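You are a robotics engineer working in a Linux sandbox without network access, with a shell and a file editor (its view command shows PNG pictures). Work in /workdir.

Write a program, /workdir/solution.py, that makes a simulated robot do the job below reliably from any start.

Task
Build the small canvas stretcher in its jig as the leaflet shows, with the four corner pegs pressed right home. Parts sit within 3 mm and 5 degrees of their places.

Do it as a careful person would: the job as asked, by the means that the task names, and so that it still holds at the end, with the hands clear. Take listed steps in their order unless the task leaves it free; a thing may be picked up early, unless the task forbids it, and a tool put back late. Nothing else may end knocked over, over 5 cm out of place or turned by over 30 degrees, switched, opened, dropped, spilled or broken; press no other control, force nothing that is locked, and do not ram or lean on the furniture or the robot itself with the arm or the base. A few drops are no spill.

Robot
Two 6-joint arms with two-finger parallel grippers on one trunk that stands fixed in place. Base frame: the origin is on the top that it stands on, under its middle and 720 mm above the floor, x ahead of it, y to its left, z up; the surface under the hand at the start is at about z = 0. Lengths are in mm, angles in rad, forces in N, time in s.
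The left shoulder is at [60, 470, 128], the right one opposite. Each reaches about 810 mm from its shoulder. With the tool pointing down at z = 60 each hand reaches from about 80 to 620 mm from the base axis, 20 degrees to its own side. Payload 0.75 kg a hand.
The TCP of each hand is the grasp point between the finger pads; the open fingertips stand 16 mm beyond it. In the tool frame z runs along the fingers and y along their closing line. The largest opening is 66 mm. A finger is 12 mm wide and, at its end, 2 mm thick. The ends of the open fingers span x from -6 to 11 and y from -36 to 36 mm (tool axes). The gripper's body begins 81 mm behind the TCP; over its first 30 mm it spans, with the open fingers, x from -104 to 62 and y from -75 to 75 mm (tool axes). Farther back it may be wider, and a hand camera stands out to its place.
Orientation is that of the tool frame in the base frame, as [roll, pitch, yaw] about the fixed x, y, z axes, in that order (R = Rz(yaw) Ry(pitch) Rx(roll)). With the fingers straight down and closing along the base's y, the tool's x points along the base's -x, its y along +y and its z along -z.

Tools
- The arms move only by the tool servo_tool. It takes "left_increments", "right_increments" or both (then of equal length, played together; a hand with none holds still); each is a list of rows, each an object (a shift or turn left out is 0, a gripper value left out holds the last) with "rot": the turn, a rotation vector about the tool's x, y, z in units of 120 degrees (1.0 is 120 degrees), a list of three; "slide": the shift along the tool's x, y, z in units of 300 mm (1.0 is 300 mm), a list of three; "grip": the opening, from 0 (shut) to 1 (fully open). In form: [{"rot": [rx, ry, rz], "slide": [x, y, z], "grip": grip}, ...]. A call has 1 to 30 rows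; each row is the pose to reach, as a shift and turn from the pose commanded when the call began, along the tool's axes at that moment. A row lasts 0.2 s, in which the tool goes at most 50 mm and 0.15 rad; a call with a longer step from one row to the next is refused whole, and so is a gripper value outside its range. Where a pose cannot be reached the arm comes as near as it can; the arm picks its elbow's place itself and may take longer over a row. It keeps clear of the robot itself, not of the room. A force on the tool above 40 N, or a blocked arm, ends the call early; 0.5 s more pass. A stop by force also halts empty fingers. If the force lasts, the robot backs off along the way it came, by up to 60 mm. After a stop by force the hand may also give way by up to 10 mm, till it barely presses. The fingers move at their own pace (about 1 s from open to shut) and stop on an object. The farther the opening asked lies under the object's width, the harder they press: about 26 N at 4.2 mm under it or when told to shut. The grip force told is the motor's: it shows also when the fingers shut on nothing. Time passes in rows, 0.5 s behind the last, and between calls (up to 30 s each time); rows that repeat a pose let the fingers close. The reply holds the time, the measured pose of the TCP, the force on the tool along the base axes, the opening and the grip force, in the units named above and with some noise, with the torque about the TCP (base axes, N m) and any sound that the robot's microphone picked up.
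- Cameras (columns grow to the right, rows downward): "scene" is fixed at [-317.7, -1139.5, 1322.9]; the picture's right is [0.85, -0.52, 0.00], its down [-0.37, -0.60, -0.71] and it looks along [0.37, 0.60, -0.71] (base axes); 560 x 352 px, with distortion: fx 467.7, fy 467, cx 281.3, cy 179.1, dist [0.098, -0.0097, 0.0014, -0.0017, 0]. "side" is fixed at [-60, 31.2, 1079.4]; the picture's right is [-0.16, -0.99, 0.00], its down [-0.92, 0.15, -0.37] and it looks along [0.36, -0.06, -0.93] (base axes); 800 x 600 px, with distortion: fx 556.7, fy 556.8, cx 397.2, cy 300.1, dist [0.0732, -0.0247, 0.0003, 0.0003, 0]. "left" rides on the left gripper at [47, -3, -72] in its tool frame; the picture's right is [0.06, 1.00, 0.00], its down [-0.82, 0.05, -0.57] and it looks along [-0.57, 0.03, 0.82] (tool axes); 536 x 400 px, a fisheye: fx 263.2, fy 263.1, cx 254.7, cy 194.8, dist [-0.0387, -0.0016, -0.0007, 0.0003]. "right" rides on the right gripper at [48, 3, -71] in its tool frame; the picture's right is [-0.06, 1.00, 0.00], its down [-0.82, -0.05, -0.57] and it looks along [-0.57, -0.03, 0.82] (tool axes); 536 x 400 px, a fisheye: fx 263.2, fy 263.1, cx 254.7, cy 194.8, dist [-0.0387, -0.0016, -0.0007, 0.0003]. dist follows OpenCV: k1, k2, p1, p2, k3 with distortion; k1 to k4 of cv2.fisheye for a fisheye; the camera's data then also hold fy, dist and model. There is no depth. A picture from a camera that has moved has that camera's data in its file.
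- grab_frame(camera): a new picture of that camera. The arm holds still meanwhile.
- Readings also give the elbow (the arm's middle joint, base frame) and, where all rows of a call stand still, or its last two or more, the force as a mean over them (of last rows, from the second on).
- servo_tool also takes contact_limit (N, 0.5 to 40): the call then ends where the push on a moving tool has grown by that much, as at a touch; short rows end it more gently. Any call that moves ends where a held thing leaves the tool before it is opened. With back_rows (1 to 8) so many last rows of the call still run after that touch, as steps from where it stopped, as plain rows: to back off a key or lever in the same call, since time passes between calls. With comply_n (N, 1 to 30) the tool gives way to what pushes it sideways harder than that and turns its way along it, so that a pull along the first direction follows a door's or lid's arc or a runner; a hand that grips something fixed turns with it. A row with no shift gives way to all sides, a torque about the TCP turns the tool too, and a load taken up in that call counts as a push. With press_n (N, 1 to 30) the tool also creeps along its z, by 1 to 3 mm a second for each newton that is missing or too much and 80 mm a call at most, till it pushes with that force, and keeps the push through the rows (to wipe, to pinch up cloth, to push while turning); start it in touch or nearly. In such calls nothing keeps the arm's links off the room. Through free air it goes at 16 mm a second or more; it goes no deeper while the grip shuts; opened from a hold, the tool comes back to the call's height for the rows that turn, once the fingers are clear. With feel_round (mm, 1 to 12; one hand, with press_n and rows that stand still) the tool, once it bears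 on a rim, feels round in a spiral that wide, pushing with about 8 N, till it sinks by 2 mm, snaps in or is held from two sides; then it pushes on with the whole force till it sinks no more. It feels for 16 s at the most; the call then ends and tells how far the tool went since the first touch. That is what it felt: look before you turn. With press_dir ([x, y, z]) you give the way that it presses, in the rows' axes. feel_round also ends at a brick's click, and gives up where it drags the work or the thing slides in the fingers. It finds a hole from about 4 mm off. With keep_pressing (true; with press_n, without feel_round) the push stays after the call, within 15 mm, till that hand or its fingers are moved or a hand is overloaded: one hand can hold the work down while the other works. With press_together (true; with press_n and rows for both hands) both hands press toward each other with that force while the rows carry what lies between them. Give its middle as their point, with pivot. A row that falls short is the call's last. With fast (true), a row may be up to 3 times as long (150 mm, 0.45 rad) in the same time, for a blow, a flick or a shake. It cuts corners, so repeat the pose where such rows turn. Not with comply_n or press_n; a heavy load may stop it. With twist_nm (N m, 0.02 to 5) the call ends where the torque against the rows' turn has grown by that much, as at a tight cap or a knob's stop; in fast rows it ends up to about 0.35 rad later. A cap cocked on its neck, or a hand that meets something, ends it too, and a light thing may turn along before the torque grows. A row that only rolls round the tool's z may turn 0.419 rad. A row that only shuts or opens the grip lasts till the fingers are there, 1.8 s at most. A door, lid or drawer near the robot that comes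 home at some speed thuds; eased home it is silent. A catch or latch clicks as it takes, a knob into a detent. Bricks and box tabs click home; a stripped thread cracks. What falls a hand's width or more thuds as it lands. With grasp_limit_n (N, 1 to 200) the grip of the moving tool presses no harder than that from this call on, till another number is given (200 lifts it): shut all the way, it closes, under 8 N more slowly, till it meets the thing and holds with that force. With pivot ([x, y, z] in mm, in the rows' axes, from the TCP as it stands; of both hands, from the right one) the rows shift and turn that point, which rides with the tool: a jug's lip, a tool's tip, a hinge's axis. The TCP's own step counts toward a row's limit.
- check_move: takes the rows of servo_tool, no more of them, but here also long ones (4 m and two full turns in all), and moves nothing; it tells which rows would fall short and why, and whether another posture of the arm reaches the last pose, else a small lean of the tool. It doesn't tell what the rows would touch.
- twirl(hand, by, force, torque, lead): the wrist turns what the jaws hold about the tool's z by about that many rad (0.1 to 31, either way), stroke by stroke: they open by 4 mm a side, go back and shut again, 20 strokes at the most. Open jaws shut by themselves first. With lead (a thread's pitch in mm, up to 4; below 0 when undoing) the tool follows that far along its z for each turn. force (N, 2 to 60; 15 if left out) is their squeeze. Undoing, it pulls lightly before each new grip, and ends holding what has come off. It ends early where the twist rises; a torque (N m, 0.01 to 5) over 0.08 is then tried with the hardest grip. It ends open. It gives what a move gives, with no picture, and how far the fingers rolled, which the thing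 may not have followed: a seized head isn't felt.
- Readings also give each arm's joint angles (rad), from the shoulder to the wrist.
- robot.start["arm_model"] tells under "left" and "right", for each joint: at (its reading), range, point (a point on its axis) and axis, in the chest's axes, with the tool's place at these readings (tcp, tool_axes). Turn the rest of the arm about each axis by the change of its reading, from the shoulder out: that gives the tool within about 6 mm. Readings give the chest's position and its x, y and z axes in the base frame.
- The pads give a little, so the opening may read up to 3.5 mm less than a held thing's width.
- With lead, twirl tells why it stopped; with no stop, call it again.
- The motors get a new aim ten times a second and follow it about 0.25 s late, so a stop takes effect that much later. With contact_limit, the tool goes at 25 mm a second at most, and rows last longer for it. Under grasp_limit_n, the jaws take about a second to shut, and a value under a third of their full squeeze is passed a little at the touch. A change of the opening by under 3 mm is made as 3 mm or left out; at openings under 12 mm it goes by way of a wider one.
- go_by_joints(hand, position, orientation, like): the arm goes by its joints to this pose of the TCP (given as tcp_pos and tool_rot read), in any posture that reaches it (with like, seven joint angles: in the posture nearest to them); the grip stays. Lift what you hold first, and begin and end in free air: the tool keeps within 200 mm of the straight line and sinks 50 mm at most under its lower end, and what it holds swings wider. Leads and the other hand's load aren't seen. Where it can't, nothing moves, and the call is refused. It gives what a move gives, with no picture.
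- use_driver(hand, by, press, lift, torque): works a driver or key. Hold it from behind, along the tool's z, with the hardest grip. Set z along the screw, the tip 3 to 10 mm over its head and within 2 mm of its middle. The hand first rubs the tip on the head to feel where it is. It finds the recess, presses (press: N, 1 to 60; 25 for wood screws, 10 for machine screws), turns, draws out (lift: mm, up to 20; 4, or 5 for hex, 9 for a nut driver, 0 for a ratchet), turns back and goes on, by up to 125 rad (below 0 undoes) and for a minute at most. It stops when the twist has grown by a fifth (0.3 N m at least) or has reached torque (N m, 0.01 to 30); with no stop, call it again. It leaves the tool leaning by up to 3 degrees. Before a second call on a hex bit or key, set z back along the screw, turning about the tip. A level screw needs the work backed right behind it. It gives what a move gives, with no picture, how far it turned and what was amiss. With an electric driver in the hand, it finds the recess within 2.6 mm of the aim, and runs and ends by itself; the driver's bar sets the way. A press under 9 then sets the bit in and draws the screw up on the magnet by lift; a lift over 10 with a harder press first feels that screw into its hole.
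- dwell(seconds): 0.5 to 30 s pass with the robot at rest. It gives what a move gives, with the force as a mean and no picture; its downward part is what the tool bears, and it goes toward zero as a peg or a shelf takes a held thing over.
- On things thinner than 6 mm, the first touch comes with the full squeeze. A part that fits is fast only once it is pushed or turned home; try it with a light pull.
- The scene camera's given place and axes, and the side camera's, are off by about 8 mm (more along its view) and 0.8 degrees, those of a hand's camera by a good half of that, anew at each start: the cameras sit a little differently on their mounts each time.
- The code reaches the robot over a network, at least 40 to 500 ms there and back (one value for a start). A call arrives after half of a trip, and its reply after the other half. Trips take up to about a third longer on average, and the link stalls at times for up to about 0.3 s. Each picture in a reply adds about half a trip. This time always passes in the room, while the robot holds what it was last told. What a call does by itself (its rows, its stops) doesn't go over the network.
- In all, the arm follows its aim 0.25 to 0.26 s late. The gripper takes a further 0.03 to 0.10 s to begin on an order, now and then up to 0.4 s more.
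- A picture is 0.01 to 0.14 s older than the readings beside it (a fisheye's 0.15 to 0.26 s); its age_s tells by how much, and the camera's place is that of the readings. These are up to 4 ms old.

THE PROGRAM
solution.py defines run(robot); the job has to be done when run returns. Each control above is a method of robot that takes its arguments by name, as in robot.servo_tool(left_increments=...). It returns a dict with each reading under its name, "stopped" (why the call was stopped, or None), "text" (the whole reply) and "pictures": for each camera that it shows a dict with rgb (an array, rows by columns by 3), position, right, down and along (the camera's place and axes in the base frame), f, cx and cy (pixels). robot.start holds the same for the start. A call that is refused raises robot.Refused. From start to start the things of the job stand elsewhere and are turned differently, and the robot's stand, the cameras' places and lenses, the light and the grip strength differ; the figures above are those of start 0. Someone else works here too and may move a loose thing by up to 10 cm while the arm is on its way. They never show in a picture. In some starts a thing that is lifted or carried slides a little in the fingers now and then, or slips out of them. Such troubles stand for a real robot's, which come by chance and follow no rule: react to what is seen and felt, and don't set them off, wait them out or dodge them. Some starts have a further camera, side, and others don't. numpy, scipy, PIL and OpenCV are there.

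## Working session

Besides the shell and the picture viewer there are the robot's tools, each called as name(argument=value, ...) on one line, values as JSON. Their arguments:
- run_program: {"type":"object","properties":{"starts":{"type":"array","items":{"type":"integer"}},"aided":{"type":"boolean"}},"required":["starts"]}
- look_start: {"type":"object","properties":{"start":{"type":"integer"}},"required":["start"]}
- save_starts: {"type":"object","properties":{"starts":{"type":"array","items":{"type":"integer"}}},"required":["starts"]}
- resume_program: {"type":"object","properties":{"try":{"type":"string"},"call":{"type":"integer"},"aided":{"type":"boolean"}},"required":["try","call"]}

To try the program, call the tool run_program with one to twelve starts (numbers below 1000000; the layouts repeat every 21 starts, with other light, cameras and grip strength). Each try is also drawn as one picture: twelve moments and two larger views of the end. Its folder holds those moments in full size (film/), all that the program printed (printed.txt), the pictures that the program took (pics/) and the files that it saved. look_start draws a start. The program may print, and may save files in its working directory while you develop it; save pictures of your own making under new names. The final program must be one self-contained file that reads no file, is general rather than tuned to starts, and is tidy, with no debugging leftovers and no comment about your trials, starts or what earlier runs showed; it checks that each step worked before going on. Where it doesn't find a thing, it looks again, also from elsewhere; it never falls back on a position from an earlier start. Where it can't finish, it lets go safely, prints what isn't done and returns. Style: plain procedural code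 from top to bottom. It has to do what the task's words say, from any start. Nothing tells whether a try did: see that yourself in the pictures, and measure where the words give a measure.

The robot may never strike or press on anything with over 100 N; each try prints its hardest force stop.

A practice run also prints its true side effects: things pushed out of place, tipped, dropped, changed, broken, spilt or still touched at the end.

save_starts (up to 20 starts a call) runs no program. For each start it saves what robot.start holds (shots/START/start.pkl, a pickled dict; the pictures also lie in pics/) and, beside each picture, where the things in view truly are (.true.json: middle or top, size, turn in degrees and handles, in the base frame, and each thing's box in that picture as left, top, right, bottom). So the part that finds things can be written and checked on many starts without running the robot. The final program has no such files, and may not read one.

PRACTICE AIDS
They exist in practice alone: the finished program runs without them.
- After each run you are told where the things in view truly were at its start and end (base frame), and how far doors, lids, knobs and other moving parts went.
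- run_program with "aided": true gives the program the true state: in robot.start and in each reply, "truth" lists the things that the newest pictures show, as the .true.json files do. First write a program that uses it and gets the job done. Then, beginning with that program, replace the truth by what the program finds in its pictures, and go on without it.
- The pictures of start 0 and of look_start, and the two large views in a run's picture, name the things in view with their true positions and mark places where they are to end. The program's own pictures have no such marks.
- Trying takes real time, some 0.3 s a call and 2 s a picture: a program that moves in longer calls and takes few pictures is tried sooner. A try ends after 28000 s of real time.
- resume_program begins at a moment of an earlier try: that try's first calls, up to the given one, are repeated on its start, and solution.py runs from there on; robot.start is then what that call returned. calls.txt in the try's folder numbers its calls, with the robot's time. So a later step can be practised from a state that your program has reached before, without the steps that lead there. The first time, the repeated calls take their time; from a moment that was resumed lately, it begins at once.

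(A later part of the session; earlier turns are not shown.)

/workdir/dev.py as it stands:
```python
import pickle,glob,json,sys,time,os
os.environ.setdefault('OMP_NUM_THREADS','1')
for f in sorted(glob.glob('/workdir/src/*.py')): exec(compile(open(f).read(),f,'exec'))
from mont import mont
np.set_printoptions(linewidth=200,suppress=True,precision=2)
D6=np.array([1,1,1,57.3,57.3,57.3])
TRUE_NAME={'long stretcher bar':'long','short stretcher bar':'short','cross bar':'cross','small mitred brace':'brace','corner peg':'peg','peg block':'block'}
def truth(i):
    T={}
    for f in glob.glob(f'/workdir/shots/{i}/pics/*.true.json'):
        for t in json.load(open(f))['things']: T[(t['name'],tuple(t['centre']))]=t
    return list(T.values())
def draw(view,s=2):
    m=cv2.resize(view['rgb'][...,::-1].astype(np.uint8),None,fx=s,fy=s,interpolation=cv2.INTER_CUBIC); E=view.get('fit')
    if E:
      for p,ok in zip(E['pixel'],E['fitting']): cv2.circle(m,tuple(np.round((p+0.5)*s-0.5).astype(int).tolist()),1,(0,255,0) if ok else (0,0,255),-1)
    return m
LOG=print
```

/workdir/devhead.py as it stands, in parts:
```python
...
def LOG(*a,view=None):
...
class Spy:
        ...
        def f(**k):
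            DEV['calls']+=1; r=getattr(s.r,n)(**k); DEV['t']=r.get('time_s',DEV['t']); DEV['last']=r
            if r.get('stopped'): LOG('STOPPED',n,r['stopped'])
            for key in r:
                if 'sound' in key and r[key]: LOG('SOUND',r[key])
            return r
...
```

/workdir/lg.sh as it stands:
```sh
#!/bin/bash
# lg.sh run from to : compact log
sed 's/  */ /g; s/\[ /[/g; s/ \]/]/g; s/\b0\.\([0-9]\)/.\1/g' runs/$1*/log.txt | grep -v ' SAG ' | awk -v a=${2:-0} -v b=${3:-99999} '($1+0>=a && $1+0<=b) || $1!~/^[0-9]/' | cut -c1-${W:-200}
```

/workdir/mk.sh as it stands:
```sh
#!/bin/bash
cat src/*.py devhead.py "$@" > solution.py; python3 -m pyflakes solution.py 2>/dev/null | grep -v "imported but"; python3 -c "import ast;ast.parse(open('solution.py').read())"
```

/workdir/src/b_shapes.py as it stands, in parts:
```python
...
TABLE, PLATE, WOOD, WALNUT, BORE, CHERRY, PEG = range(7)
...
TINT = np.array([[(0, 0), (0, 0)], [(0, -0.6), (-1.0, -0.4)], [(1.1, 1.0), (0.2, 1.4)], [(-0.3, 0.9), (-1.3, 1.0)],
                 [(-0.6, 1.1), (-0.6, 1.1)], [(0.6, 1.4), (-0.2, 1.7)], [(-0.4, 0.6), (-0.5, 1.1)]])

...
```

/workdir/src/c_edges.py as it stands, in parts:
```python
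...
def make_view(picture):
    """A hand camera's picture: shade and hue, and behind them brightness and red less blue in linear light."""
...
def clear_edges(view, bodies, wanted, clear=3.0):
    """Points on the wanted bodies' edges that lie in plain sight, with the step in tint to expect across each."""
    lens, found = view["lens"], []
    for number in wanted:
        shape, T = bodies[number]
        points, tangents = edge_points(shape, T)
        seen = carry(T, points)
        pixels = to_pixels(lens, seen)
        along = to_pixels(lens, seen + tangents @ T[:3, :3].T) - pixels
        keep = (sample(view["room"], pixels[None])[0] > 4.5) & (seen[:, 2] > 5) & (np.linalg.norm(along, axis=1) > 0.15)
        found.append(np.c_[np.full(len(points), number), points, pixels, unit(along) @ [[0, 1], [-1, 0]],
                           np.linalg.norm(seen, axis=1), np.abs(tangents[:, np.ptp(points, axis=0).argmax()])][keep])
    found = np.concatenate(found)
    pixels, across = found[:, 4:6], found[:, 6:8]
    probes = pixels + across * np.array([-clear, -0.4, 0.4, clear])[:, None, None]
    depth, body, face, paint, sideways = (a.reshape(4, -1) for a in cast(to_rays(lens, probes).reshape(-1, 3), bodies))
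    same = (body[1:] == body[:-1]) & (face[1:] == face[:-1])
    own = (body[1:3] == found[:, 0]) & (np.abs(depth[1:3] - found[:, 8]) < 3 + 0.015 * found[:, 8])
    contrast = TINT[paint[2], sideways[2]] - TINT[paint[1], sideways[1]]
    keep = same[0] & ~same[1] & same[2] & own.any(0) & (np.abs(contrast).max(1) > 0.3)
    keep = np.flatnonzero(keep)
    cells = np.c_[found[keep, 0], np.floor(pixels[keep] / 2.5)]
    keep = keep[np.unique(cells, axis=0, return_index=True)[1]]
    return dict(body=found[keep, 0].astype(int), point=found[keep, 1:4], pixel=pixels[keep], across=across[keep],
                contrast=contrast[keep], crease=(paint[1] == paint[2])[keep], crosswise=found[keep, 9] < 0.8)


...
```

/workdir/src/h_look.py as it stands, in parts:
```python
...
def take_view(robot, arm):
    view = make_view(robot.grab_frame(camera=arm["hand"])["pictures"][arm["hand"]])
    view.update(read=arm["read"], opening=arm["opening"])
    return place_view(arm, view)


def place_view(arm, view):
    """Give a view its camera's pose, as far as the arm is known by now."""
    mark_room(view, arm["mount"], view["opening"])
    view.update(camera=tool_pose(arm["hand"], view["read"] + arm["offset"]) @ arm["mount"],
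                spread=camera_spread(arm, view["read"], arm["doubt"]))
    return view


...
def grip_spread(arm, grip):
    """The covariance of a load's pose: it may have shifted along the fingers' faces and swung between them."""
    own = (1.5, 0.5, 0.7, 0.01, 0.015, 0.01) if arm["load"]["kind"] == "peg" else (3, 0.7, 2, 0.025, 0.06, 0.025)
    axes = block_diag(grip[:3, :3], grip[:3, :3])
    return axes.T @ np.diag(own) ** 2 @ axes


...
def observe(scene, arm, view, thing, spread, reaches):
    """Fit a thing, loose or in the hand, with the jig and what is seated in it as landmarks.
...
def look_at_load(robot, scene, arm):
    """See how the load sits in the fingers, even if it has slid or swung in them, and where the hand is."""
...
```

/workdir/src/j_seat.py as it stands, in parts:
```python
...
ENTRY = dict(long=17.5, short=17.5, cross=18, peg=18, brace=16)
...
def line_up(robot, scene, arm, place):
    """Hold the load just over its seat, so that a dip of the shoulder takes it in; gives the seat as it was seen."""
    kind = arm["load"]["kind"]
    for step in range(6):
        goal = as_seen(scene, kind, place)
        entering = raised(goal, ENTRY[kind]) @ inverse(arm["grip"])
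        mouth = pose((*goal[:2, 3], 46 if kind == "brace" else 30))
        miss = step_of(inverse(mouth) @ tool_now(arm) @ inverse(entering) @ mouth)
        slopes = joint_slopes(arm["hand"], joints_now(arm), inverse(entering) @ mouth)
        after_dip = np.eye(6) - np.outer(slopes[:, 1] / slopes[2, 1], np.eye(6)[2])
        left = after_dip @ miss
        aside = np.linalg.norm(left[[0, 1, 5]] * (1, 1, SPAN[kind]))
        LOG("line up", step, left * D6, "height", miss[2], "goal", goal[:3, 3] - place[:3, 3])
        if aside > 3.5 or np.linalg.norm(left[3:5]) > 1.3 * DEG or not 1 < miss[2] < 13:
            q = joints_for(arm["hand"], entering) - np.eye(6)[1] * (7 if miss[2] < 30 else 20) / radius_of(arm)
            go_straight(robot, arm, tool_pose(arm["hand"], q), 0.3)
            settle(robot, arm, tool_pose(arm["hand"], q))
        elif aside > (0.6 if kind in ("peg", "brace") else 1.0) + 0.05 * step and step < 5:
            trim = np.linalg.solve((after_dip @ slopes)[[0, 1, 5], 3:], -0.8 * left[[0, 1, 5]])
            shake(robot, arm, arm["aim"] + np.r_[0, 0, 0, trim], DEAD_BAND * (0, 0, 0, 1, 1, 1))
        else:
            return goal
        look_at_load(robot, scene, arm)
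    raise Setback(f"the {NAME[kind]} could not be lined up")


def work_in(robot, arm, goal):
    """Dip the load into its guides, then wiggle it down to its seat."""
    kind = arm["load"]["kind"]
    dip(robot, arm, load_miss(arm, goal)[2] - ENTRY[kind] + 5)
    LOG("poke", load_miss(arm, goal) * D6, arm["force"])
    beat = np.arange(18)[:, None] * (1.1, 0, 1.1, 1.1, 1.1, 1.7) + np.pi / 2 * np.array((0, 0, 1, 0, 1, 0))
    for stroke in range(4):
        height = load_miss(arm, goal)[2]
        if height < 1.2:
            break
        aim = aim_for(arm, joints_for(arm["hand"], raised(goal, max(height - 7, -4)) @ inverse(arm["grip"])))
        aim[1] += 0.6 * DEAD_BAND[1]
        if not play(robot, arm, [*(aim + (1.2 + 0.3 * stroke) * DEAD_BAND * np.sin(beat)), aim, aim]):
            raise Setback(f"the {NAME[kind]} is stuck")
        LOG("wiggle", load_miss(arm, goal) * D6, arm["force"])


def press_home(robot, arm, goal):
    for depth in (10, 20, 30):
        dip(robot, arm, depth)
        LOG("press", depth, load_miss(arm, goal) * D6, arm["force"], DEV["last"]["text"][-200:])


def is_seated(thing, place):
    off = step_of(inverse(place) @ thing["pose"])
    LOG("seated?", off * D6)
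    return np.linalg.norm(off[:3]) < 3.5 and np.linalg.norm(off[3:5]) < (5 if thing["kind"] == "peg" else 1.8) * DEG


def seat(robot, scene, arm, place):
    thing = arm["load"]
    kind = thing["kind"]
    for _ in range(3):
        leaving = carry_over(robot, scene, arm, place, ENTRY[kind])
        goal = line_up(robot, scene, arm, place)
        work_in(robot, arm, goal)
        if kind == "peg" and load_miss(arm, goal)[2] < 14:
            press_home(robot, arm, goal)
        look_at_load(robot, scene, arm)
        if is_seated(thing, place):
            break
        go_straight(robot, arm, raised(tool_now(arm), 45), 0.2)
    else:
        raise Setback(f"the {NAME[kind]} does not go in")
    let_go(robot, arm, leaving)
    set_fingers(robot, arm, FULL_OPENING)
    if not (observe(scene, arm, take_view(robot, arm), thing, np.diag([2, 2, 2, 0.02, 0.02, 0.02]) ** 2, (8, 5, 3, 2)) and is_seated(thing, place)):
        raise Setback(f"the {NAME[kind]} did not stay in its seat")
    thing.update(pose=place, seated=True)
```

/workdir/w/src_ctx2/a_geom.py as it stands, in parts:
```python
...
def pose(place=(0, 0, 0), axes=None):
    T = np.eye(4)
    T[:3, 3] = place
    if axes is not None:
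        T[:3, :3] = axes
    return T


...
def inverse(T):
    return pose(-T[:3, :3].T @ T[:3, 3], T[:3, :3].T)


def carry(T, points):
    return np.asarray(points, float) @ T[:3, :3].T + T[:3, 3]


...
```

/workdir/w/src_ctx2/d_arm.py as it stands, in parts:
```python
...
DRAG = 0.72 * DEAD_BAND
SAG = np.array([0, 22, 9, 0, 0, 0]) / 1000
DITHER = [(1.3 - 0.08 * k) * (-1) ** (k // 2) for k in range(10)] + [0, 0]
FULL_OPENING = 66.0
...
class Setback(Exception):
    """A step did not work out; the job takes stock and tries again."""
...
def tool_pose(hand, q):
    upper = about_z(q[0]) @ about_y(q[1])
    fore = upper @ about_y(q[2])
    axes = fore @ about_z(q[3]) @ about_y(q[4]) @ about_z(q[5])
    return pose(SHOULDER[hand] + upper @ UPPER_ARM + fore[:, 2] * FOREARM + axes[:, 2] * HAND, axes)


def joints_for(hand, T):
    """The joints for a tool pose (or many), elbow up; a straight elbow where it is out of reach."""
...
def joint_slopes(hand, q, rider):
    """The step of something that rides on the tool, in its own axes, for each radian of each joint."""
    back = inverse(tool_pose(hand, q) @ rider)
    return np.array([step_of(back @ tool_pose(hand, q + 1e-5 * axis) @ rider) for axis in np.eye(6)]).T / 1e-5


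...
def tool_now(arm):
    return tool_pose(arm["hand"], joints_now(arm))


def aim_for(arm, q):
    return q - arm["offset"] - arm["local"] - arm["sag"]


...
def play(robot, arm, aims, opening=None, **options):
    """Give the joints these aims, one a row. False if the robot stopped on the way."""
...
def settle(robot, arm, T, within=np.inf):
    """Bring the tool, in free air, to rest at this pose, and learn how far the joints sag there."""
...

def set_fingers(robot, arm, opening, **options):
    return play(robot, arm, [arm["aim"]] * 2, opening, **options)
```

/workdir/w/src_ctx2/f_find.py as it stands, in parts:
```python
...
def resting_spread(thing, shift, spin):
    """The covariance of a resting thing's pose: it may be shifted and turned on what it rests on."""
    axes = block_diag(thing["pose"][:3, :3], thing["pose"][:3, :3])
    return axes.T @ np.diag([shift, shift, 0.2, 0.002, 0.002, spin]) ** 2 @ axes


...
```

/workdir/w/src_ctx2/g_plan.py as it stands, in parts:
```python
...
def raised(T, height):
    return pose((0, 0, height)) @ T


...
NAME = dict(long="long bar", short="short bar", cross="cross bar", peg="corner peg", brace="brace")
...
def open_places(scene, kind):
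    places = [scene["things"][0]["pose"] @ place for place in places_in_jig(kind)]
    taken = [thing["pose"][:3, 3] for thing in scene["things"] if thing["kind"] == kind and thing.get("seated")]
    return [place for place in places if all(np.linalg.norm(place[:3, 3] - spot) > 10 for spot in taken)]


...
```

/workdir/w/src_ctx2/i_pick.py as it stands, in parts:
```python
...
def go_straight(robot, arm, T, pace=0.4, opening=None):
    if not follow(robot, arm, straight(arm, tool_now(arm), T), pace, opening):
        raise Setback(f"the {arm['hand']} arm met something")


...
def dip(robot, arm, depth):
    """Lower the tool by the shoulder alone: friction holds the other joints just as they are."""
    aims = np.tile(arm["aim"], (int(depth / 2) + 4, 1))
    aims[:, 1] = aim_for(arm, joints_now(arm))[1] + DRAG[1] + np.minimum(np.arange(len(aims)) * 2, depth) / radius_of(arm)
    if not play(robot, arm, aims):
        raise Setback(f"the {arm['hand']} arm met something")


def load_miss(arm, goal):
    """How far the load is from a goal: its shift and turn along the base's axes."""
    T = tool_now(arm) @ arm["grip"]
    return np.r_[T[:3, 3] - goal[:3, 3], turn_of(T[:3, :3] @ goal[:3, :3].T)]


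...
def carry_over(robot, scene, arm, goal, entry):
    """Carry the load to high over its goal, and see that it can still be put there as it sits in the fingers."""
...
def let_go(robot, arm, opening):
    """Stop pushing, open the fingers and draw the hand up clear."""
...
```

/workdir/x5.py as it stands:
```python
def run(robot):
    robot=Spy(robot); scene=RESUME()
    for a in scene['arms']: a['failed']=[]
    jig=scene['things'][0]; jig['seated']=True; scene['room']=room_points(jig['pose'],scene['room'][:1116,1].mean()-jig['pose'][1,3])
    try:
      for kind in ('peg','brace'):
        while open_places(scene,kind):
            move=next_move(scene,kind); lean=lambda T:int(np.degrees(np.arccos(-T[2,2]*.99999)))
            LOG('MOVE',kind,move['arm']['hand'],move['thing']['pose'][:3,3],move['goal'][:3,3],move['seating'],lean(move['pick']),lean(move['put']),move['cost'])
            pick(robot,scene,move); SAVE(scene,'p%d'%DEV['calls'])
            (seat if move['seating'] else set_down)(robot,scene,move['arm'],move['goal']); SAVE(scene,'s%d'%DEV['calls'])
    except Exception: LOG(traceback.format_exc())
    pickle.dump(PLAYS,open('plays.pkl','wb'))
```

```bash
cd /workdir && python3 - <<'E'
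p='src/d_arm.py'; s=open(p).read()
s=s.replace('''DITHER = [''','''STIFFNESS = 2e5  # of a joint, N mm a radian
DITHER = [''')
s=s.replace('''def set_fingers(''','''def lead_for(arm, q, force):
    """How far each joint's aim must lead, at these joints, for the fingertips to push straight down with this force."""
    levers = (tool_pose(arm["hand"], q)[:3, :3] @ joint_slopes(arm["hand"], q, pose((2.5, 0, 16)))[:3])[2]
    return -levers * force / STIFFNESS - np.clip(levers * force / STIFFNESS, -DRAG, DRAG)


def set_fingers(''')
open(p,'w').write(s)
p='src/j_seat.py'; s=open(p).read()
a=s.index('def press_home'); b=s.index('def is_seated')
s=s[:a]+'''def press_home(robot, scene, arm, peg, place):
    """Press a peg down with the shut fingertips."""
    T = tool_now(arm)
    tip = np.array([2.5 - np.clip(20 * T[2, 0], -4, 4), 0, 16])
    T[:3, 3] += np.r_[peg["pose"][:2, 3], place[2, 3] + 18] - carry(T, tip)
    proud = peg["pose"][2, 3] - place[2, 3]
    go_straight(robot, arm, raised(T, proud + 9), 0.3, 0)
    settle(robot, arm, raised(T, proud + 9), 1.5)
    dip(robot, arm, tool_now(arm)[2, 3] - T[2, 3] - proud + 2)
    LOG("touch", tool_now(arm)[:3, 3] - T[:3, 3], arm["force"])
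    q = joints_for(arm["hand"], T)
    for force in (4, 8, 12, 16, 20, 25, 30, 2):
        aim = aim_for(arm, q) + lead_for(arm, q, force)
        play(robot, arm, [*np.linspace(arm["aim"], aim, 5), aim, aim])
        LOG("press", force, tool_now(arm)[:3, 3] - T[:3, 3], arm["force"], (arm["read"] - arm["aim"]) * 1000)
    LOG(DEV["last"]["text"][:600], list(DEV["last"]))
    go_straight(robot, arm, raised(T, 12), 0.2)
    go_straight(robot, arm, raised(T, 30), 0.3, FULL_OPENING)
    set_fingers(robot, arm, FULL_OPENING)


'''+s[b:]
a=s.index('def seat(')
s=s[:a]+'''def look_at_seat(robot, scene, arm, thing):
    spread = np.diag([0.6, 0.6, 4, 0.02, 0.02, 0.02] if thing["kind"] == "peg" else [2, 2, 2, 0.02, 0.02, 0.02]) ** 2
    return observe(scene, arm, take_view(robot, arm), thing, spread, (8, 5, 3, 2))


def seat(robot, scene, arm, place):
    thing = arm["load"]
    kind = thing["kind"]
    for _ in range(3):
        leaving = carry_over(robot, scene, arm, place, ENTRY[kind])
        goal = line_up(robot, scene, arm, place)
        work_in(robot, arm, raised(goal, 6 * (kind == "peg")))
        if kind == "peg" and load_miss(arm, goal)[2] < 10:
            break
        look_at_load(robot, scene, arm)
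        if is_seated(thing, place):
            break
        go_straight(robot, arm, raised(tool_now(arm), 45), 0.2)
    else:
        raise Setback(f"the {NAME[kind]} does not go in")
    let_go(robot, arm, leaving)
    set_fingers(robot, arm, FULL_OPENING)
    if kind == "peg":
        thing["pose"] = raised(place, 4)
        look_at_seat(robot, scene, arm, thing)
        is_seated(thing, place)
        press_home(robot, scene, arm, thing, place)
    if not (look_at_seat(robot, scene, arm, thing) and is_seated(thing, place)):
        raise Setback(f"the {NAME[kind]} did not stay in its seat")
    thing.update(pose=place, seated=True)
'''
s=s.replace('''    dip(robot, arm, load_miss(arm, goal)[2] - ENTRY[kind] + 5)''','''    dip(robot, arm, load_miss(arm, goal)[2] - ENTRY[kind] + 5 + 6 * (kind == "peg"))''')
open(p,'w').write(s)
E
./mk.sh w/ck.py x5.py
```

```text
(no output)
```

resume_program(try="009_start4", call=258)

```text
start 4: the program ran to its end; ended at 607 s after 55 calls; force stops 1, the hardest at 40 N; side effects: none; picture: runs/017_start4/film.png
truly, at the start (base frame, mm): long stretcher bar middle [371.0, 215.0, 17.0], turned 1.0 degrees; short stretcher bar middle [383.0, 348.0, 17.0], turned 5.0 degrees; long stretcher bar middle [352.0, 281.0, 17.0], turned -2.0 degrees; short stretcher bar middle [328.0, -212.0, 17.0], turned 0.0 degrees; cross bar middle [367.0, 443.0, 9.0], turned 169.0 degrees; small mitred brace middle [123.0, -247.0, 6.0], turned -132.0 degrees; small mitred brace middle [211.0, -351.0, 6.0], turned 91.0 degrees; small mitred brace middle [287.0, -337.0, 6.0], turned -68.0 degrees; small mitred brace middle [368.0, -334.0, 6.0], turned 90.0 degrees; corner peg middle [397.0, -180.0, 5.0], turned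 -116.0 degrees; corner peg middle [427.0, -314.0, 24.0], turned -6.0 degrees; corner peg middle [423.0, -354.0, 24.0], turned -6.0 degrees; corner peg middle [354.0, -456.0, 5.0], turned -139.0 degrees; green paint pot middle [323.0, 541.0, 28.0], turned -90.0 degrees; oil bottle middle [403.0, 613.0, 37.0], turned -90.0 degrees; peg block middle [425.0, -334.0, 9.0], turned -96.0 degrees
truly, at the end (base frame, mm): long stretcher bar middle [433.0, 0.0, 29.0], turned -90.0 degrees; short stretcher bar middle [328.0, 135.0, 29.0], turned 0.0 degrees; long stretcher bar middle [223.0, 0.0, 29.0], turned -90.0 degrees; short stretcher bar middle [328.0, -135.0, 29.0], turned 0.0 degrees; cross bar middle [328.0, 0.0, 21.0], turned -180.0 degrees; small mitred brace middle [123.0, -247.0, 6.0], turned -132.0 degrees; small mitred brace middle [211.0, -351.0, 6.0], turned 91.0 degrees; small mitred brace middle [287.0, -337.0, 6.0], turned -68.0 degrees; small mitred brace middle [368.0, -334.0, 6.0], turned 90.0 degrees; corner peg middle [397.0, -180.0, 5.0], turned -116.0 degrees; corner peg middle [434.0, -136.0, 30.0], turned 6.0 degrees; corner peg middle [423.0, -354.0, 24.0], turned -6.0 degrees; corner peg middle [354.0, -456.0, 5.0], turned -139.0 degrees; peg block middle [425.0, -334.0, 9.0], turned -96.0 degrees; green paint pot middle [323.0, 541.0, 28.0], turned -90.0 degrees; orange paint pot middle [243.0, 541.0, 28.0], turned -90.0 degrees
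```

```bash
cd /workdir && W=230 ./lg.sh 017 273
```

```text
275 535 observe peg pe:17/1.00/1.00 ji:123/.89/.86 lo:64/.98/.92 sh:114/.80/.96 cr:97/1.00/1.00 cam [.08 -.55 .16 .09 .04 -.13] thing [-.07 .19 -.44 .31 .19 .13] #4
275 535 line up 1 [-.51 .89 0. .09 -.02 -.04] height 16.71 goal [.17 .17 -.03]
278 540 observe peg pe:13/.92/1.00 ji:119/.84/.91 lo:36/.97/.67 sh:97/.76/1.00 cr:75/1.00/1.00 pe:59/.68/.82 cam [.05 -.67 .31 .12 .12 -.1] thing [-.56 1.8 -.9 .03 -.04 .15] #5
278 540 line up 2 [-1.85 -1.02 0. .16 -.15 .16] height 5.58 goal [-.04 .19 -.1]
280 543 observe peg pe:14/1.00/1.00 ji:119/.77/.81 lo:40/1.00/1.00 sh:106/.77/.90 cr:77/1.00/1.00 cam [.08 -.72 .28 .12 .09 -.12] thing [.02 .33 -.65 .31 .15 .15] #6
280 543 line up 3 [1.45 1.42 0. .31 -.34 .17] height 6.10 goal [.01 .17 -.06]
282 546 observe peg pe:13/1.00/1.00 ji:117/.80/.87 lo:39/.97/.67 sh:110/.78/.95 cr:78/1.00/1.00 cam [.2 -.71 .36 .11 .14 -.12] thing [.26 .27 -.7 .3 .08 .18] #7
282 546 line up 4 [.78 -.17 0. -.07 -.13 -.09] height 6.42 goal [-.03 .14 -.07]
284 549 observe peg pe:14/.93/.91 ji:114/.80/.83 lo:37/.97/.67 sh:106/.78/1.00 cr:77/1.00/1.00 cam [.43 -.52 .07 .08 .04 -.07] thing [.32 .28 -.33 .21 .12 .08] #8
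284 549 line up 5 [-.36 -.7 0. -.18 .06 -.03] height 6.88 goal [.04 .2 -.1]
285 552 poke [.09 -.39 7.42 -.36 .25 -.07] [-4.2 -3.4 .6]
286 557 wiggle [1.21 .98 1.62 .22 -.24 -.02] [-4.4 -2.4 .5]
287 561 wiggle [1.75 1.21 -.66 .24 -.37 .12] [-2.8 -2.3 2.9]
293 569 observe peg pe:13/.69/.43 ji:175/.85/.82 lo:72/.94/1.00 sh:60/.92/.90 cr:127/1.00/1.00 pe:54/.59/.75 cam [-.13 -.33 .25 .08 .06 -.19] thing [-.18 .03 -1.21 -.05 -.08 0.] #9
293 569 seated? [0. 0. 4. 0. 0. 0.]
297 580 touch [.7 -.22 6.29] [-1.5 -.4 3.9]
298 582 press 4 [1.36 .52 5.06] [3.4 3.2 13.3] [-.97 -7.87 -2.84 -.99 -2.29 -2.5]
299 584 press 8 [-.29 -1.11 .53] [-.2 -.6 14.4] [-.86 -14.71 -4.23 -1.93 -2.1 -2.22]
300 586 press 12 [-.29 -1.12 .51] [-3. -2.4 18.6] [-.94 -23.41 -12.55 -1.79 .94 -2.24]
301 588 press 16 [-.39 -1.12 .51] [-1.7 -3.4 22.9] [-.81 -33.87 -17.85 -1.79 .73 -2.12]
302 590 press 20 [-.58 -1.52 .51] [-3.2 -1.4 26.8] [-1.16 -45.55 -21.01 -1.81 -.4 -2.5]
303 592 press 25 [-.38 -1.41 .52] [-1.5 -2.5 33.5] [-.48 -57.36 -29.9 -3.84 .48 -1.36]
304 594 STOPPED servo_tool stopped in row 7 (right hand): the force on the tool passed its limit at 40 N (the readings are from after the stop); the commanded pose is now the measured one
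304 594 press 30 [-1.02 -.2 .73] [-.1 2.2 1.7] [.04 20.42 12.15 -1. -2.57 -1.49]
305 596 press 2 [-.83 .01 .86] [-1.5 -1.3 5.] [1.56 6.52 9.93 -2.16 -3.3 -3.78]
305 596 time_s: 596.0
left_tcp_pos: [327.1, 468.2, 245.4]
left_tool_rot: [3.14, .005, -3.106]
left_ft_force: [-.3, .0, -.1]
left_mean force: [-.29, -.29, -.11]
left_wrist_torque: [.0, .02, .08]
left_opening: 65.5
left_grip_force: .0
left_joint angles: [.009, -.307, .0, 1.833, -.002, 1.611, .042]
left_elbow: [26.0, 470.1, 432.0]
right_tcp_pos: [437.1, -141.7, 64.6]
right_tool_rot: [3.112, -.043, -2.527]
right_ft_force: [-1.5, -1.3, 5.0]
right_mean force: [-2.35, -1.57, 3.92]
right_wrist_torque: [.0, -.07, .04]
right_opening: .2
right_grip_force: .1
right_joint angles: [.703, .6, ['stopped', 'text', 'time_s', 'left_tcp_pos', 'left_tool_rot', 'left_ft_force', 'left_mean force', 'left_wrist_torque', 'left_opening', 'left_grip_force', 'left_joint angles', 'left_elbow', 'right_tc
309 601 observe peg pe:15/.93/1.00 ji:168/.86/.85 lo:43/1.00/1.00 sh:91/.77/.92 cr:98/1.00/1.00 pe:57/.65/.68 cam [.38 -.48 -.14 .11 -.03 -.16] thing [-.7 -.14 -1.85 .1 -.63 0.] #10
309 601 seated? [-.7 -.14 2.15 .1 -.63 0.]
309 601 SAVED s309
309 601 MOVE peg right [434.09 -350.21 24.] [230.52 -134.81 30.] True 0 0 .34
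313 607 observe peg pe:13/.46/.29 ji:61/.97/.97 bl:235/.97/.98 br:162/1.00/1.00 sh:60/1.00/1.00 cam [-.35 -.15 .15 .11 -.11 -.29] thing [-2.4 1.05 0. 0. -0. -0.] #11
313 607 Traceback (most recent call last):
 File "solution.py", line 1597, in run
 pick(robot,scene,move); SAVE(scene,'p%d'%DEV['calls'])
 ~~~~^^^^^^^^^^^^^^^^^^
 File "solution.py", line 1382, in pick
 raise Setback(f"a {NAME[thing['kind']]} is not where it was")
<run_path>.Setback: a corner peg is not where it was
```

```bash
cd /workdir && python3 -c "
import cv2,numpy as np
ims=[]
for n in (1,9,10,11):
    m=cv2.imread('runs/017_start4/v%03d.jpg'%n)[130:400,430:600]; ims.append(cv2.resize(m,None,fx=2.6,fy=2.6,interpolation=cv2.INTER_CUBIC))
cv2.imwrite('w/m.png',np.hstack(ims))"
```

```text
(no output)
```

View /workdir/w/m.png

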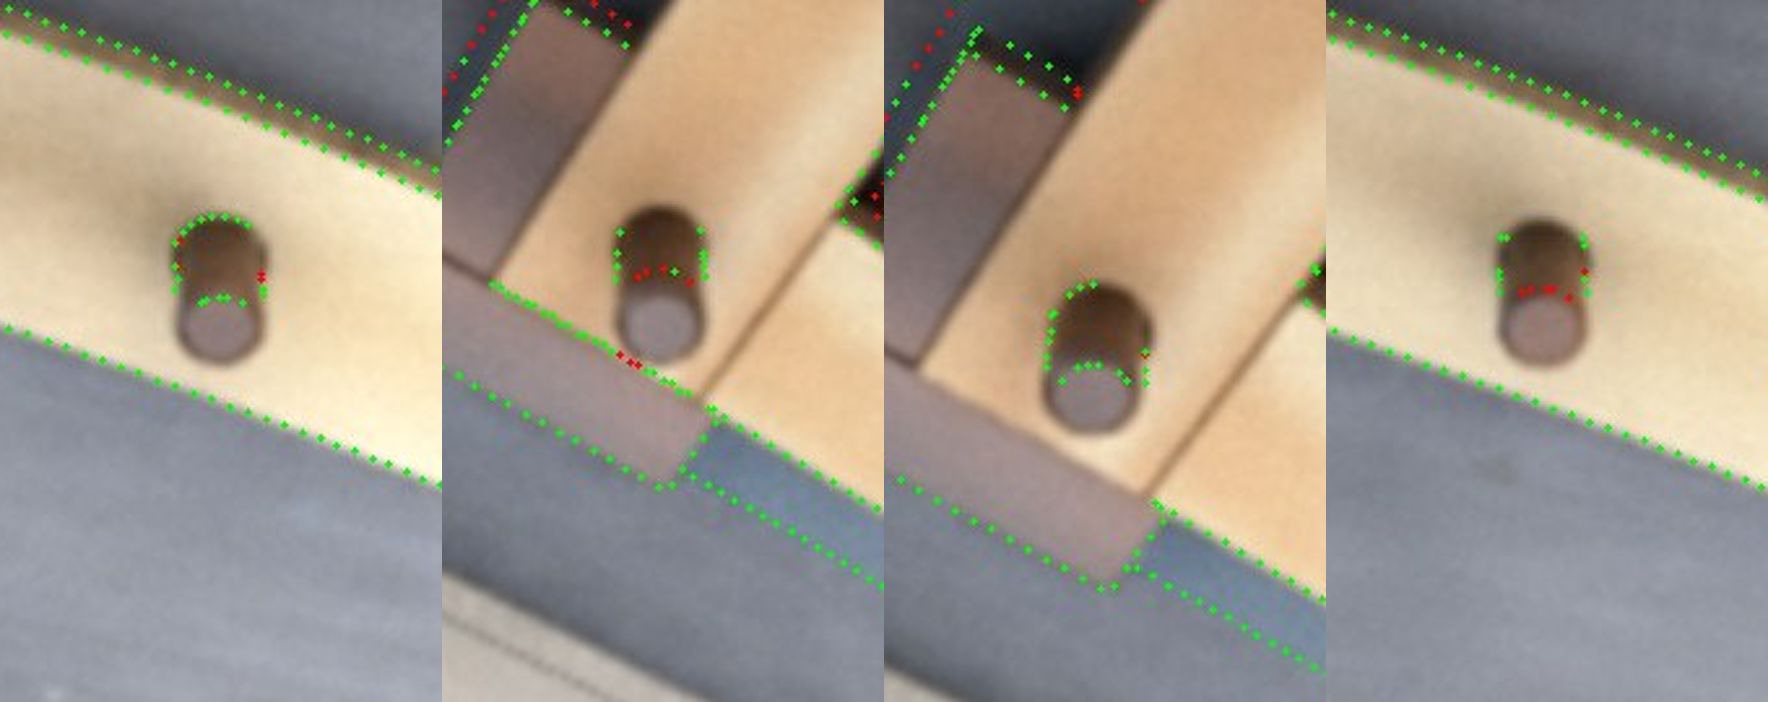

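```bash
cd /workdir && python3 - <<'E'
p='src/c_edges.py'; s=open(p).read()
s=s.replace('''    keep = same[0] & ~same[1] & same[2] & own.any(0) & (np.abs(contrast).max(1) > 0.3)
    keep = np.flatnonzero(keep)
''','''    dark = np.isin(paint, (PEG, BORE))
    plain = same | (dark[1:] & dark[:-1])
    keep = np.flatnonzero(plain[0] & ~same[1] & plain[2] & own.any(0) & (np.abs(contrast).max(1) > 0.3))
''')
open(p,'w').write(s)
p='src/b_shapes.py'; s=open(p).read()
s=s.replace("[(-0.4, 0.6), (-0.5, 1.1)]])","[(-0.1, 0.5), (-0.5, 1.1)]])")
open(p,'w').write(s)
E
cat > t8.py <<'E'
from dev import *
import dev
from PIL import Image
def load_view(f,arm,opening):
    J=json.load(open(f[:-4]+'.json')); J['rgb']=np.array(Image.open(f).convert('RGB'))
    view=make_view(J)
    cam=pose(J['position'],np.array([J['right'],J['down'],J['along']]).T); tool=cam@inverse(arm['drawn_mount']); read=joints_for(arm['hand'],tool)
    view.update(read=read,opening=opening); return place_view(arm,view)
dev.LOG=lambda *a,view=None: print(*a)
if __name__=='__main__':
  fs=sorted(glob.glob('runs/017_start4/pics/*.png')); print(len(fs))
  calls,scene=pickle.load(open(glob.glob('runs/017_start4/p2*.pkl')[0],'rb')); arm=scene['arms'][1]
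  ims=[]; peg=arm['load']
  for n in (1,2,3,4):
    view=load_view(fs[n],arm,8.7); arm['grip']=arm['taken']
    observe(scene,arm,view,arm['load'],grip_spread(arm,arm['grip']),(8,5,3,2))
    ims.append(draw(view,6)[600:1260,1290:1750])
  arm['load']=None; place=min(open_places(scene,'peg'),key=lambda T:np.linalg.norm(T[:2,3]-(440,-130)))
  for n,z in ((8,4),(9,4),(9,0)):
    view=load_view(fs[n],arm,66); peg['pose']=raised(place,z); look=observe(scene,arm,view,peg,np.diag([0.6, 0.6, 4, 0.02, 0.02, 0.02])**2,(8,5,3,2)); is_seated(peg,place)
    ims.append(draw(view,6)[500:1160,1290:1750])
  p2=[t for t in scene['things'] if t['kind']=='peg' and abs(t['pose'][2,3]-24)<1][0]
  view=load_view(fs[10],arm,66); observe(scene,arm,view,p2,resting_spread(p2,4,.04),(14,10,6,3,2)); ims.append(draw(view,6)[500:1160,1290:1750])
  cv2.imwrite('w/m.png',np.vstack([np.hstack(ims[:4]),np.hstack(ims[4:])]))
E
python3 t8.py
```

```text
11
observe peg pe:25/0.96/0.96 ji:123/0.98/0.98 sh:149/0.98/0.92 cr:30/1.00/1.00 cam [-0.28 -0.63  0.7   0.16 -0.04 -0.18] thing [-0.48  0.08 -0.98  0.31  0.32  0.12]
observe peg pe:17/0.94/0.93 ji:119/0.88/0.90 sh:28/1.00/1.00 lo:99/0.72/0.78 sh:73/0.99/1.00 cr:149/0.97/0.50 cam [-0.04 -0.46 -0.45  0.12  0.   -0.21] thing [-0.33  0.46  0.06  0.21  0.21  0.17]
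observe peg pe:22/1.00/1.00 ji:123/0.88/0.85 lo:65/0.98/0.92 sh:113/0.81/1.00 cr:97/1.00/1.00 cam [ 0.15 -0.58 -0.09  0.1   0.03 -0.11] thing [-0.08  0.39 -0.34  0.25  0.16  0.11]
observe peg pe:18/1.00/1.00 ji:118/0.85/0.92 lo:36/0.97/0.67 sh:106/0.77/1.00 cr:73/1.00/1.00 pe:59/0.71/0.82 cam [ 0.08 -0.89  0.06  0.18  0.08 -0.11] thing [-0.17  0.71 -0.68  0.38  0.17  0.14]
observe peg pe:26/0.81/0.78 ji:173/0.87/0.82 lo:72/0.97/1.00 sh:69/0.97/1.00 cr:127/1.00/1.00 pe:54/0.59/0.69 cam [-0.16 -0.58  0.05  0.14 -0.   -0.16] thing [ 0.42 -0.01  4.74 -0.15  0.44 -0.  ]
seated? [ 0.42 -0.01  8.74 -0.15  0.44 -0.  ]
observe peg pe:31/0.97/1.00 ji:179/0.88/0.88 lo:45/1.00/1.00 sh:105/0.84/0.97 cr:99/1.00/1.00 pe:57/0.61/0.65 cam [ 0.34 -0.64 -0.16  0.14 -0.03 -0.16] thing [ 0.32 -0.68 -2.79  0.79  0.56 -0.  ]
seated? [ 0.32 -0.68  1.21  0.79  0.56 -0.  ]
observe peg pe:27/1.00/1.00 ji:179/0.89/0.88 lo:45/1.00/1.00 sh:106/0.84/0.97 cr:99/1.00/1.00 pe:58/0.60/0.63 cam [ 0.32 -0.67 -0.14  0.13 -0.03 -0.16] thing [ 0.46 -0.6   0.68  0.66  0.65 -0.  ]
seated? [ 0.46 -0.6   0.68  0.66  0.65 -0.  ]
observe peg pe:26/0.96/1.00 ji:62/0.97/0.97 bl:246/0.97/0.98 br:163/1.00/1.00 sh:61/0.98/0.92 cam [-0.48 -0.03 -0.16  0.1  -0.15 -0.29] thing [-1.94 -0.1  -0.    0.    0.   -0.  ]
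```

View /workdir/w/m.png

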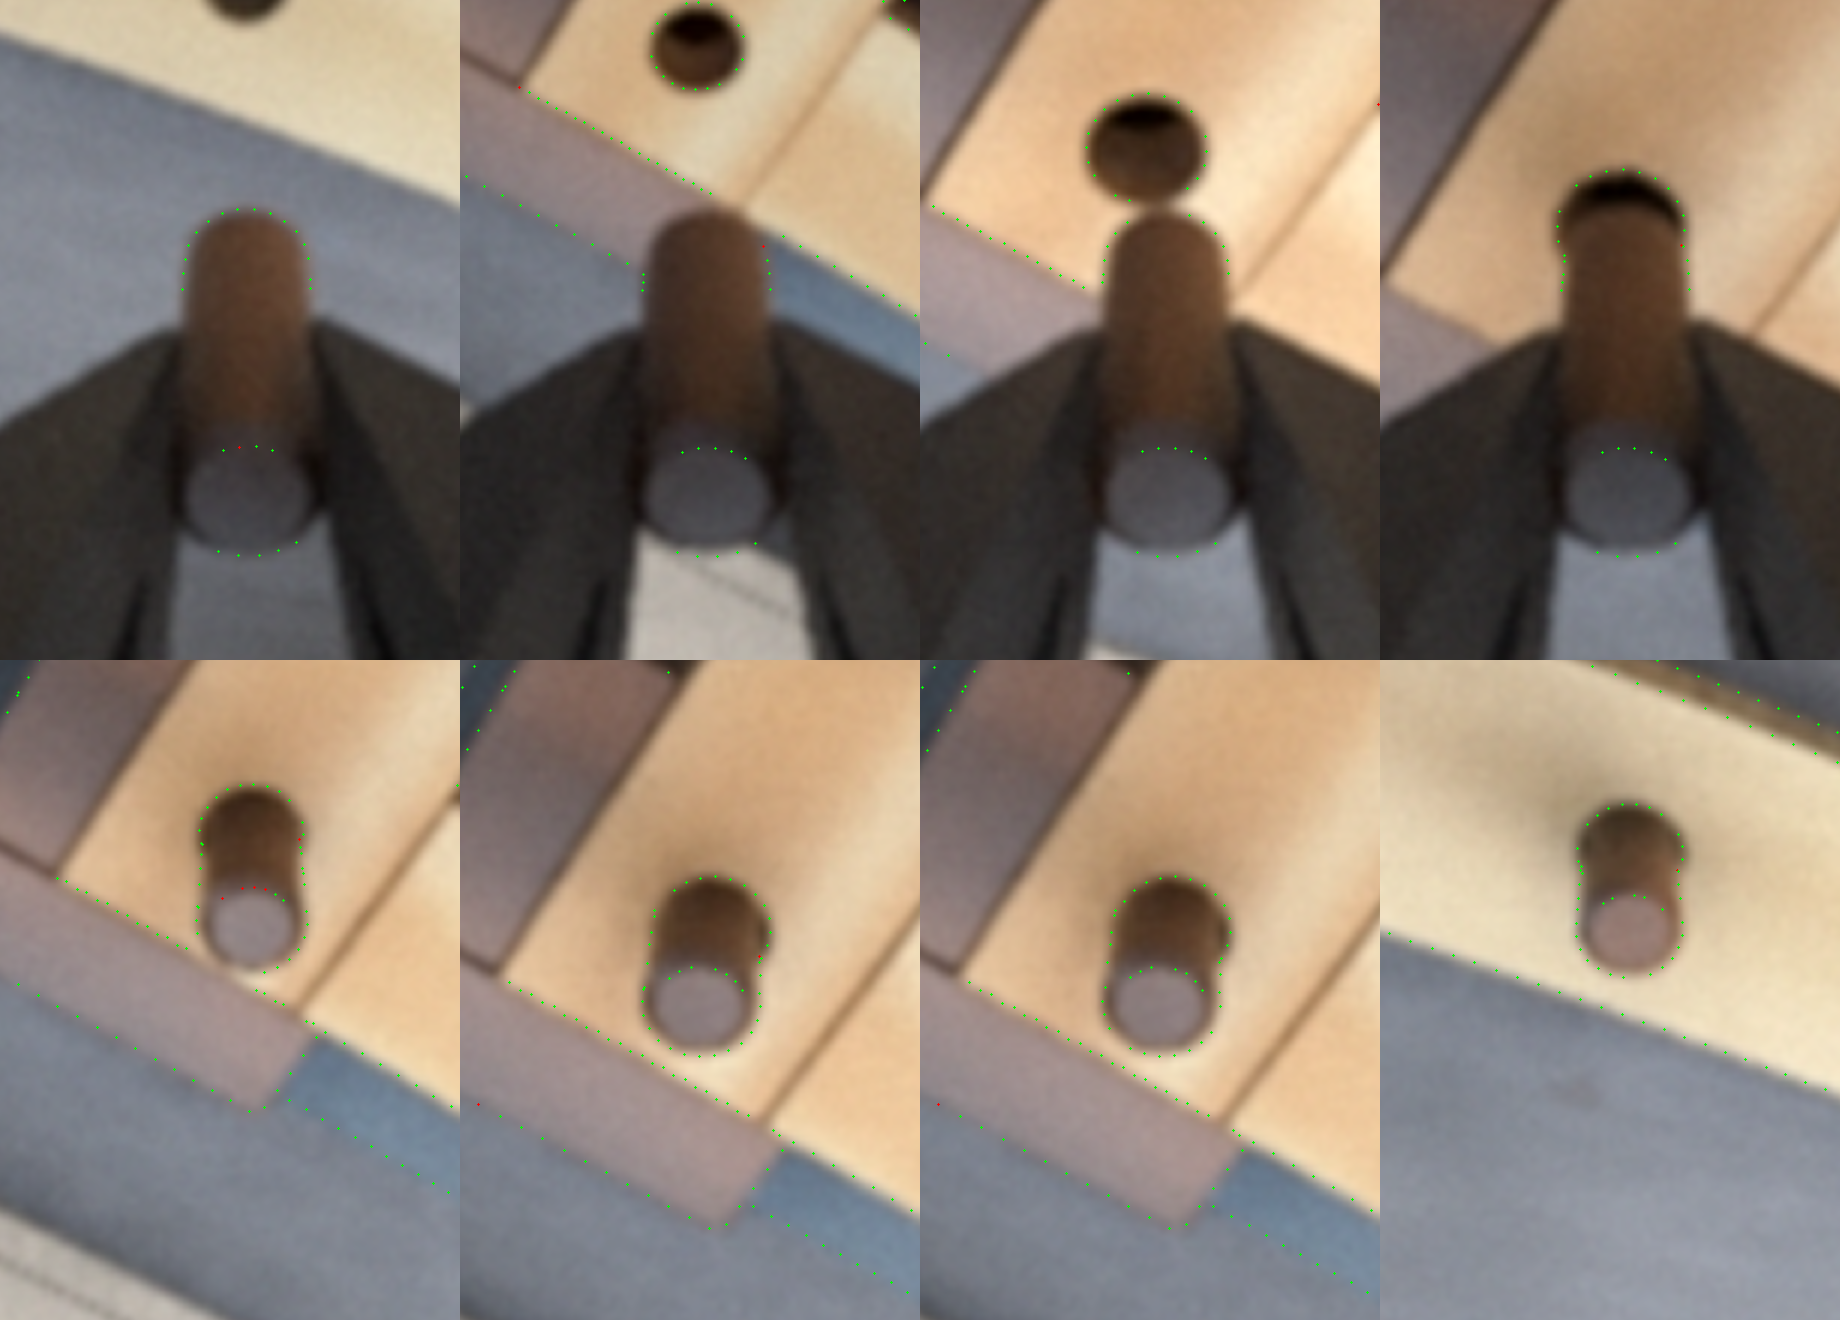

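```bash
cd /workdir && python3 - <<'E'
p='src/j_seat.py'; s=open(p).read()
a=s.index('def press_home'); b=s.index('def is_seated')
s=s[:a]+'''def press_home(robot, arm, peg, place, force):
    """Press a peg down with the shut fingertips; gives how far above home they found it in the end."""
    T = tool_now(arm)
    tip = np.array([2.5 - np.clip(20 * T[2, 0], -4, 4), 0, 16])
    T[:3, 3] += np.r_[peg["pose"][:2, 3], place[2, 3] + 18] - carry(T, tip)
    proud = peg["pose"][2, 3] - place[2, 3]
    go_straight(robot, arm, raised(T, proud + 9), 0.3, 0)
    settle(robot, arm, raised(T, proud + 9), 1.5)
    dip(robot, arm, tool_now(arm)[2, 3] - T[2, 3] - proud + 3)
    LOG("touch", tool_now(arm)[:3, 3] - T[:3, 3], arm["force"])
    q, heights = joints_for(arm["hand"], T), []
    for push, rows in ((force, 14), (1, 5)):
        aim = aim_for(arm, q) + lead_for(arm, q, push)
        play(robot, arm, [*np.linspace(arm["aim"], aim, rows), aim, aim, aim])
        heights.append(tool_now(arm)[2, 3] - T[2, 3])
        LOG("press", push, tool_now(arm)[:3, 3] - T[:3, 3], arm["force"])
    go_straight(robot, arm, raised(T, 14), 0.2)
    go_straight(robot, arm, raised(T, 30), 0.3)
    set_fingers(robot, arm, FULL_OPENING)
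    return heights[0]


'''+s[b:]
s=s.replace('''        press_home(robot, scene, arm, thing, place)
''','''        press_home(robot, arm, thing, place, 21)
''')
s=s.replace('thing["pose"] = raised(place, 4)','thing["pose"] = raised(place, 6)')
s=s.replace('''(0.6 if kind in ("peg", "brace") else 1.0)''','''(0.7 if kind in ("peg", "brace") else 1.0)''')
open(p,'w').write(s)
E
./mk.sh w/ck.py x5.py
```

```text
(no output)
```

resume_program(try="009_start4", call=258)

```text
start 4: the program ran to its end; ended at 587 s after 41 calls; force stops 0; side effects: none; picture: runs/018_start4/film.png
truly, at the start (base frame, mm): long stretcher bar middle [371.0, 215.0, 17.0], turned 1.0 degrees; short stretcher bar middle [383.0, 348.0, 17.0], turned 5.0 degrees; long stretcher bar middle [352.0, 281.0, 17.0], turned -2.0 degrees; short stretcher bar middle [328.0, -212.0, 17.0], turned 0.0 degrees; cross bar middle [367.0, 443.0, 9.0], turned 169.0 degrees; small mitred brace middle [123.0, -247.0, 6.0], turned -132.0 degrees; small mitred brace middle [211.0, -351.0, 6.0], turned 91.0 degrees; small mitred brace middle [287.0, -337.0, 6.0], turned -68.0 degrees; small mitred brace middle [368.0, -334.0, 6.0], turned 90.0 degrees; corner peg middle [397.0, -180.0, 5.0], turned -116.0 degrees; corner peg middle [427.0, -314.0, 24.0], turned -6.0 degrees; corner peg middle [423.0, -354.0, 24.0], turned -6.0 degrees; corner peg middle [354.0, -456.0, 5.0], turned -139.0 degrees; green paint pot middle [323.0, 541.0, 28.0], turned -90.0 degrees; oil bottle middle [403.0, 613.0, 37.0], turned -90.0 degrees; peg block middle [425.0, -334.0, 9.0], turned -96.0 degrees
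truly, at the end (base frame, mm): long stretcher bar middle [433.0, 0.0, 29.0], turned -90.0 degrees; short stretcher bar middle [328.0, 135.0, 29.0], turned 0.0 degrees; long stretcher bar middle [223.0, 0.0, 29.0], turned -90.0 degrees; short stretcher bar middle [328.0, -135.0, 29.0], turned 0.0 degrees; cross bar middle [328.0, 0.0, 21.0], turned -180.0 degrees; small mitred brace middle [123.0, -247.0, 6.0], turned -132.0 degrees; small mitred brace middle [211.0, -351.0, 6.0], turned 91.0 degrees; small mitred brace middle [287.0, -337.0, 6.0], turned -68.0 degrees; small mitred brace middle [368.0, -334.0, 6.0], turned 90.0 degrees; corner peg middle [397.0, -180.0, 5.0], turned -116.0 degrees; corner peg middle [434.0, -134.0, 30.0], turned 6.0 degrees; corner peg middle [423.0, -354.0, 24.0], turned -6.0 degrees; corner peg middle [354.0, -456.0, 5.0], turned -139.0 degrees; leaflet middle [600.0, -32.0, 133.0], turned -90.0 degrees; peg block middle [425.0, -334.0, 9.0], turned -96.0 degrees; green paint pot middle [323.0, 541.0, 28.0], turned -90.0 degrees
```

```bash
cd /workdir && W=130 ./lg.sh 018 | sed 's/ cam .*#/ #/'
```

```text
258 0 MOVE peg right [437.77 -310.37 24.] [440.5 -132.43 30.] True 0 0 .34
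262 512 observe peg pe:26/.92/1.00 ji:85/.96/.98 bl:276/1.00/.99 br:124/1.00/1.00 sh:106/.99/.95 pe:29/.86/.95 cam [-.13 -.05 .33 
265 520 at grasp [.43 .68 -.37] [2. 1.1 -.9]
266 521 closed [.73 .59 -.36] [2.6 .4 0.] 8.60
268 526 lifted [2.2 .8 1.4] 8.60
269 526 observe peg pe:27/1.00/1.00 ji:127/.97/.98 sh:144/.99/.96 cr:26/1.00/1.00 cam [-.2 -.48 .65 .09 .04 -.2] thing [-.3 -.09 -
269 526 SAVED p269
272 529 observe peg pe:19/.89/.88 ji:118/.86/.86 sh:28/1.00/1.00 lo:96/.71/.82 sh:74/.97/1.00 cr:153/.97/.50 cam [.08 -.47 .03 .08
272 529 line up 0 [-3.62 -2.55 0. -4.75 5.13 -.02] height 58.85 goal [.16 .06 .02]
275 535 observe peg pe:21/.86/.82 ji:117/.75/.82 lo:60/1.00/1.00 sh:111/.78/.91 cr:94/1.00/1.00 cam [.06 -.58 .04 .1 .04 -.09] thi
275 535 line up 1 [-.88 -1.01 0. -.22 .03 .11] height 14.22 goal [0. .15 -.04]
278 540 LOAD SEARCH .70 .70 [.05 -.06 -0. .09 .02 0.]
278 540 observe peg pe:20/.95/.94 ji:115/.74/.77 lo:48/.94/.80 sh:107/.79/.95 cr:81/1.00/1.00 cam [.03 -.7 .29 .1 .11 -.14] thing 
278 540 line up 2 [-.56 .78 0. -.01 .15 .18] height 8.06 goal [.02 .13 -.05]
280 544 observe peg pe:21/1.00/1.00 ji:119/.81/.85 lo:51/.98/1.00 sh:105/.77/.91 cr:82/1.00/1.00 cam [.12 -.71 .25 .1 .09 -.17] th
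280 544 line up 3 [.52 .39 0. -.16 -.03 .04] height 8.60 goal [-.03 .17 -.06]
281 547 poke [1.38 .55 8.47 -.31 -.06 .06] [-1. -.1 2.]
282 552 wiggle [1.11 .17 2.39 .04 -.15 .1] [-2.7 -1.9 2.2]
283 556 wiggle [2.52 1.49 -.53 .47 -.61 .03] [-2.5 -1.4 1.9]
289 564 observe peg pe:25/.72/.69 ji:156/.86/.81 lo:78/.74/1.00 sh:67/.96/1.00 cr:127/1.00/1.00 pe:49/.55/.77 cam [-.12 -.57 .5 .0
289 564 seated? [.1 -.35 11.06 .32 .34 0.]
293 575 touch [-1.58 1.01 9.96] [-1.2 -.9 1.]
294 579 press 21 [-2.51 .24 .36] [.2 .8 33.6]
295 581 press 1 [-2.03 1.05 .49] [.1 2.6 3.7]
299 587 observe peg pe:24/.58/.42 ji:174/.81/.81 lo:53/1.00/1.00 sh:110/.78/.96 cr:110/1.00/1.00 pe:57/.70/.72 cam [-.07 -.51 .33 
299 587 Traceback (most recent call last):
 File "solution.py", line 1600, in run
 (seat if move['seating'] else set_down)(robot,scene,move['arm'],move['goal']); SAVE(scene,'s%d'%DEV['calls'])
 ~~~~~~~~~~~~~~~~~~~~~~~~~~~~~~~~~~~~~~~^^^^^^^^^^^^^^^^^^^^^^^^^^^^^^^^^^^^^^
 File "solution.py", line 1557, in seat
 raise Setback(f"the {NAME[kind]} did not stay in its seat")
<run_path>.Setback: the corner peg did not stay in its seat
```

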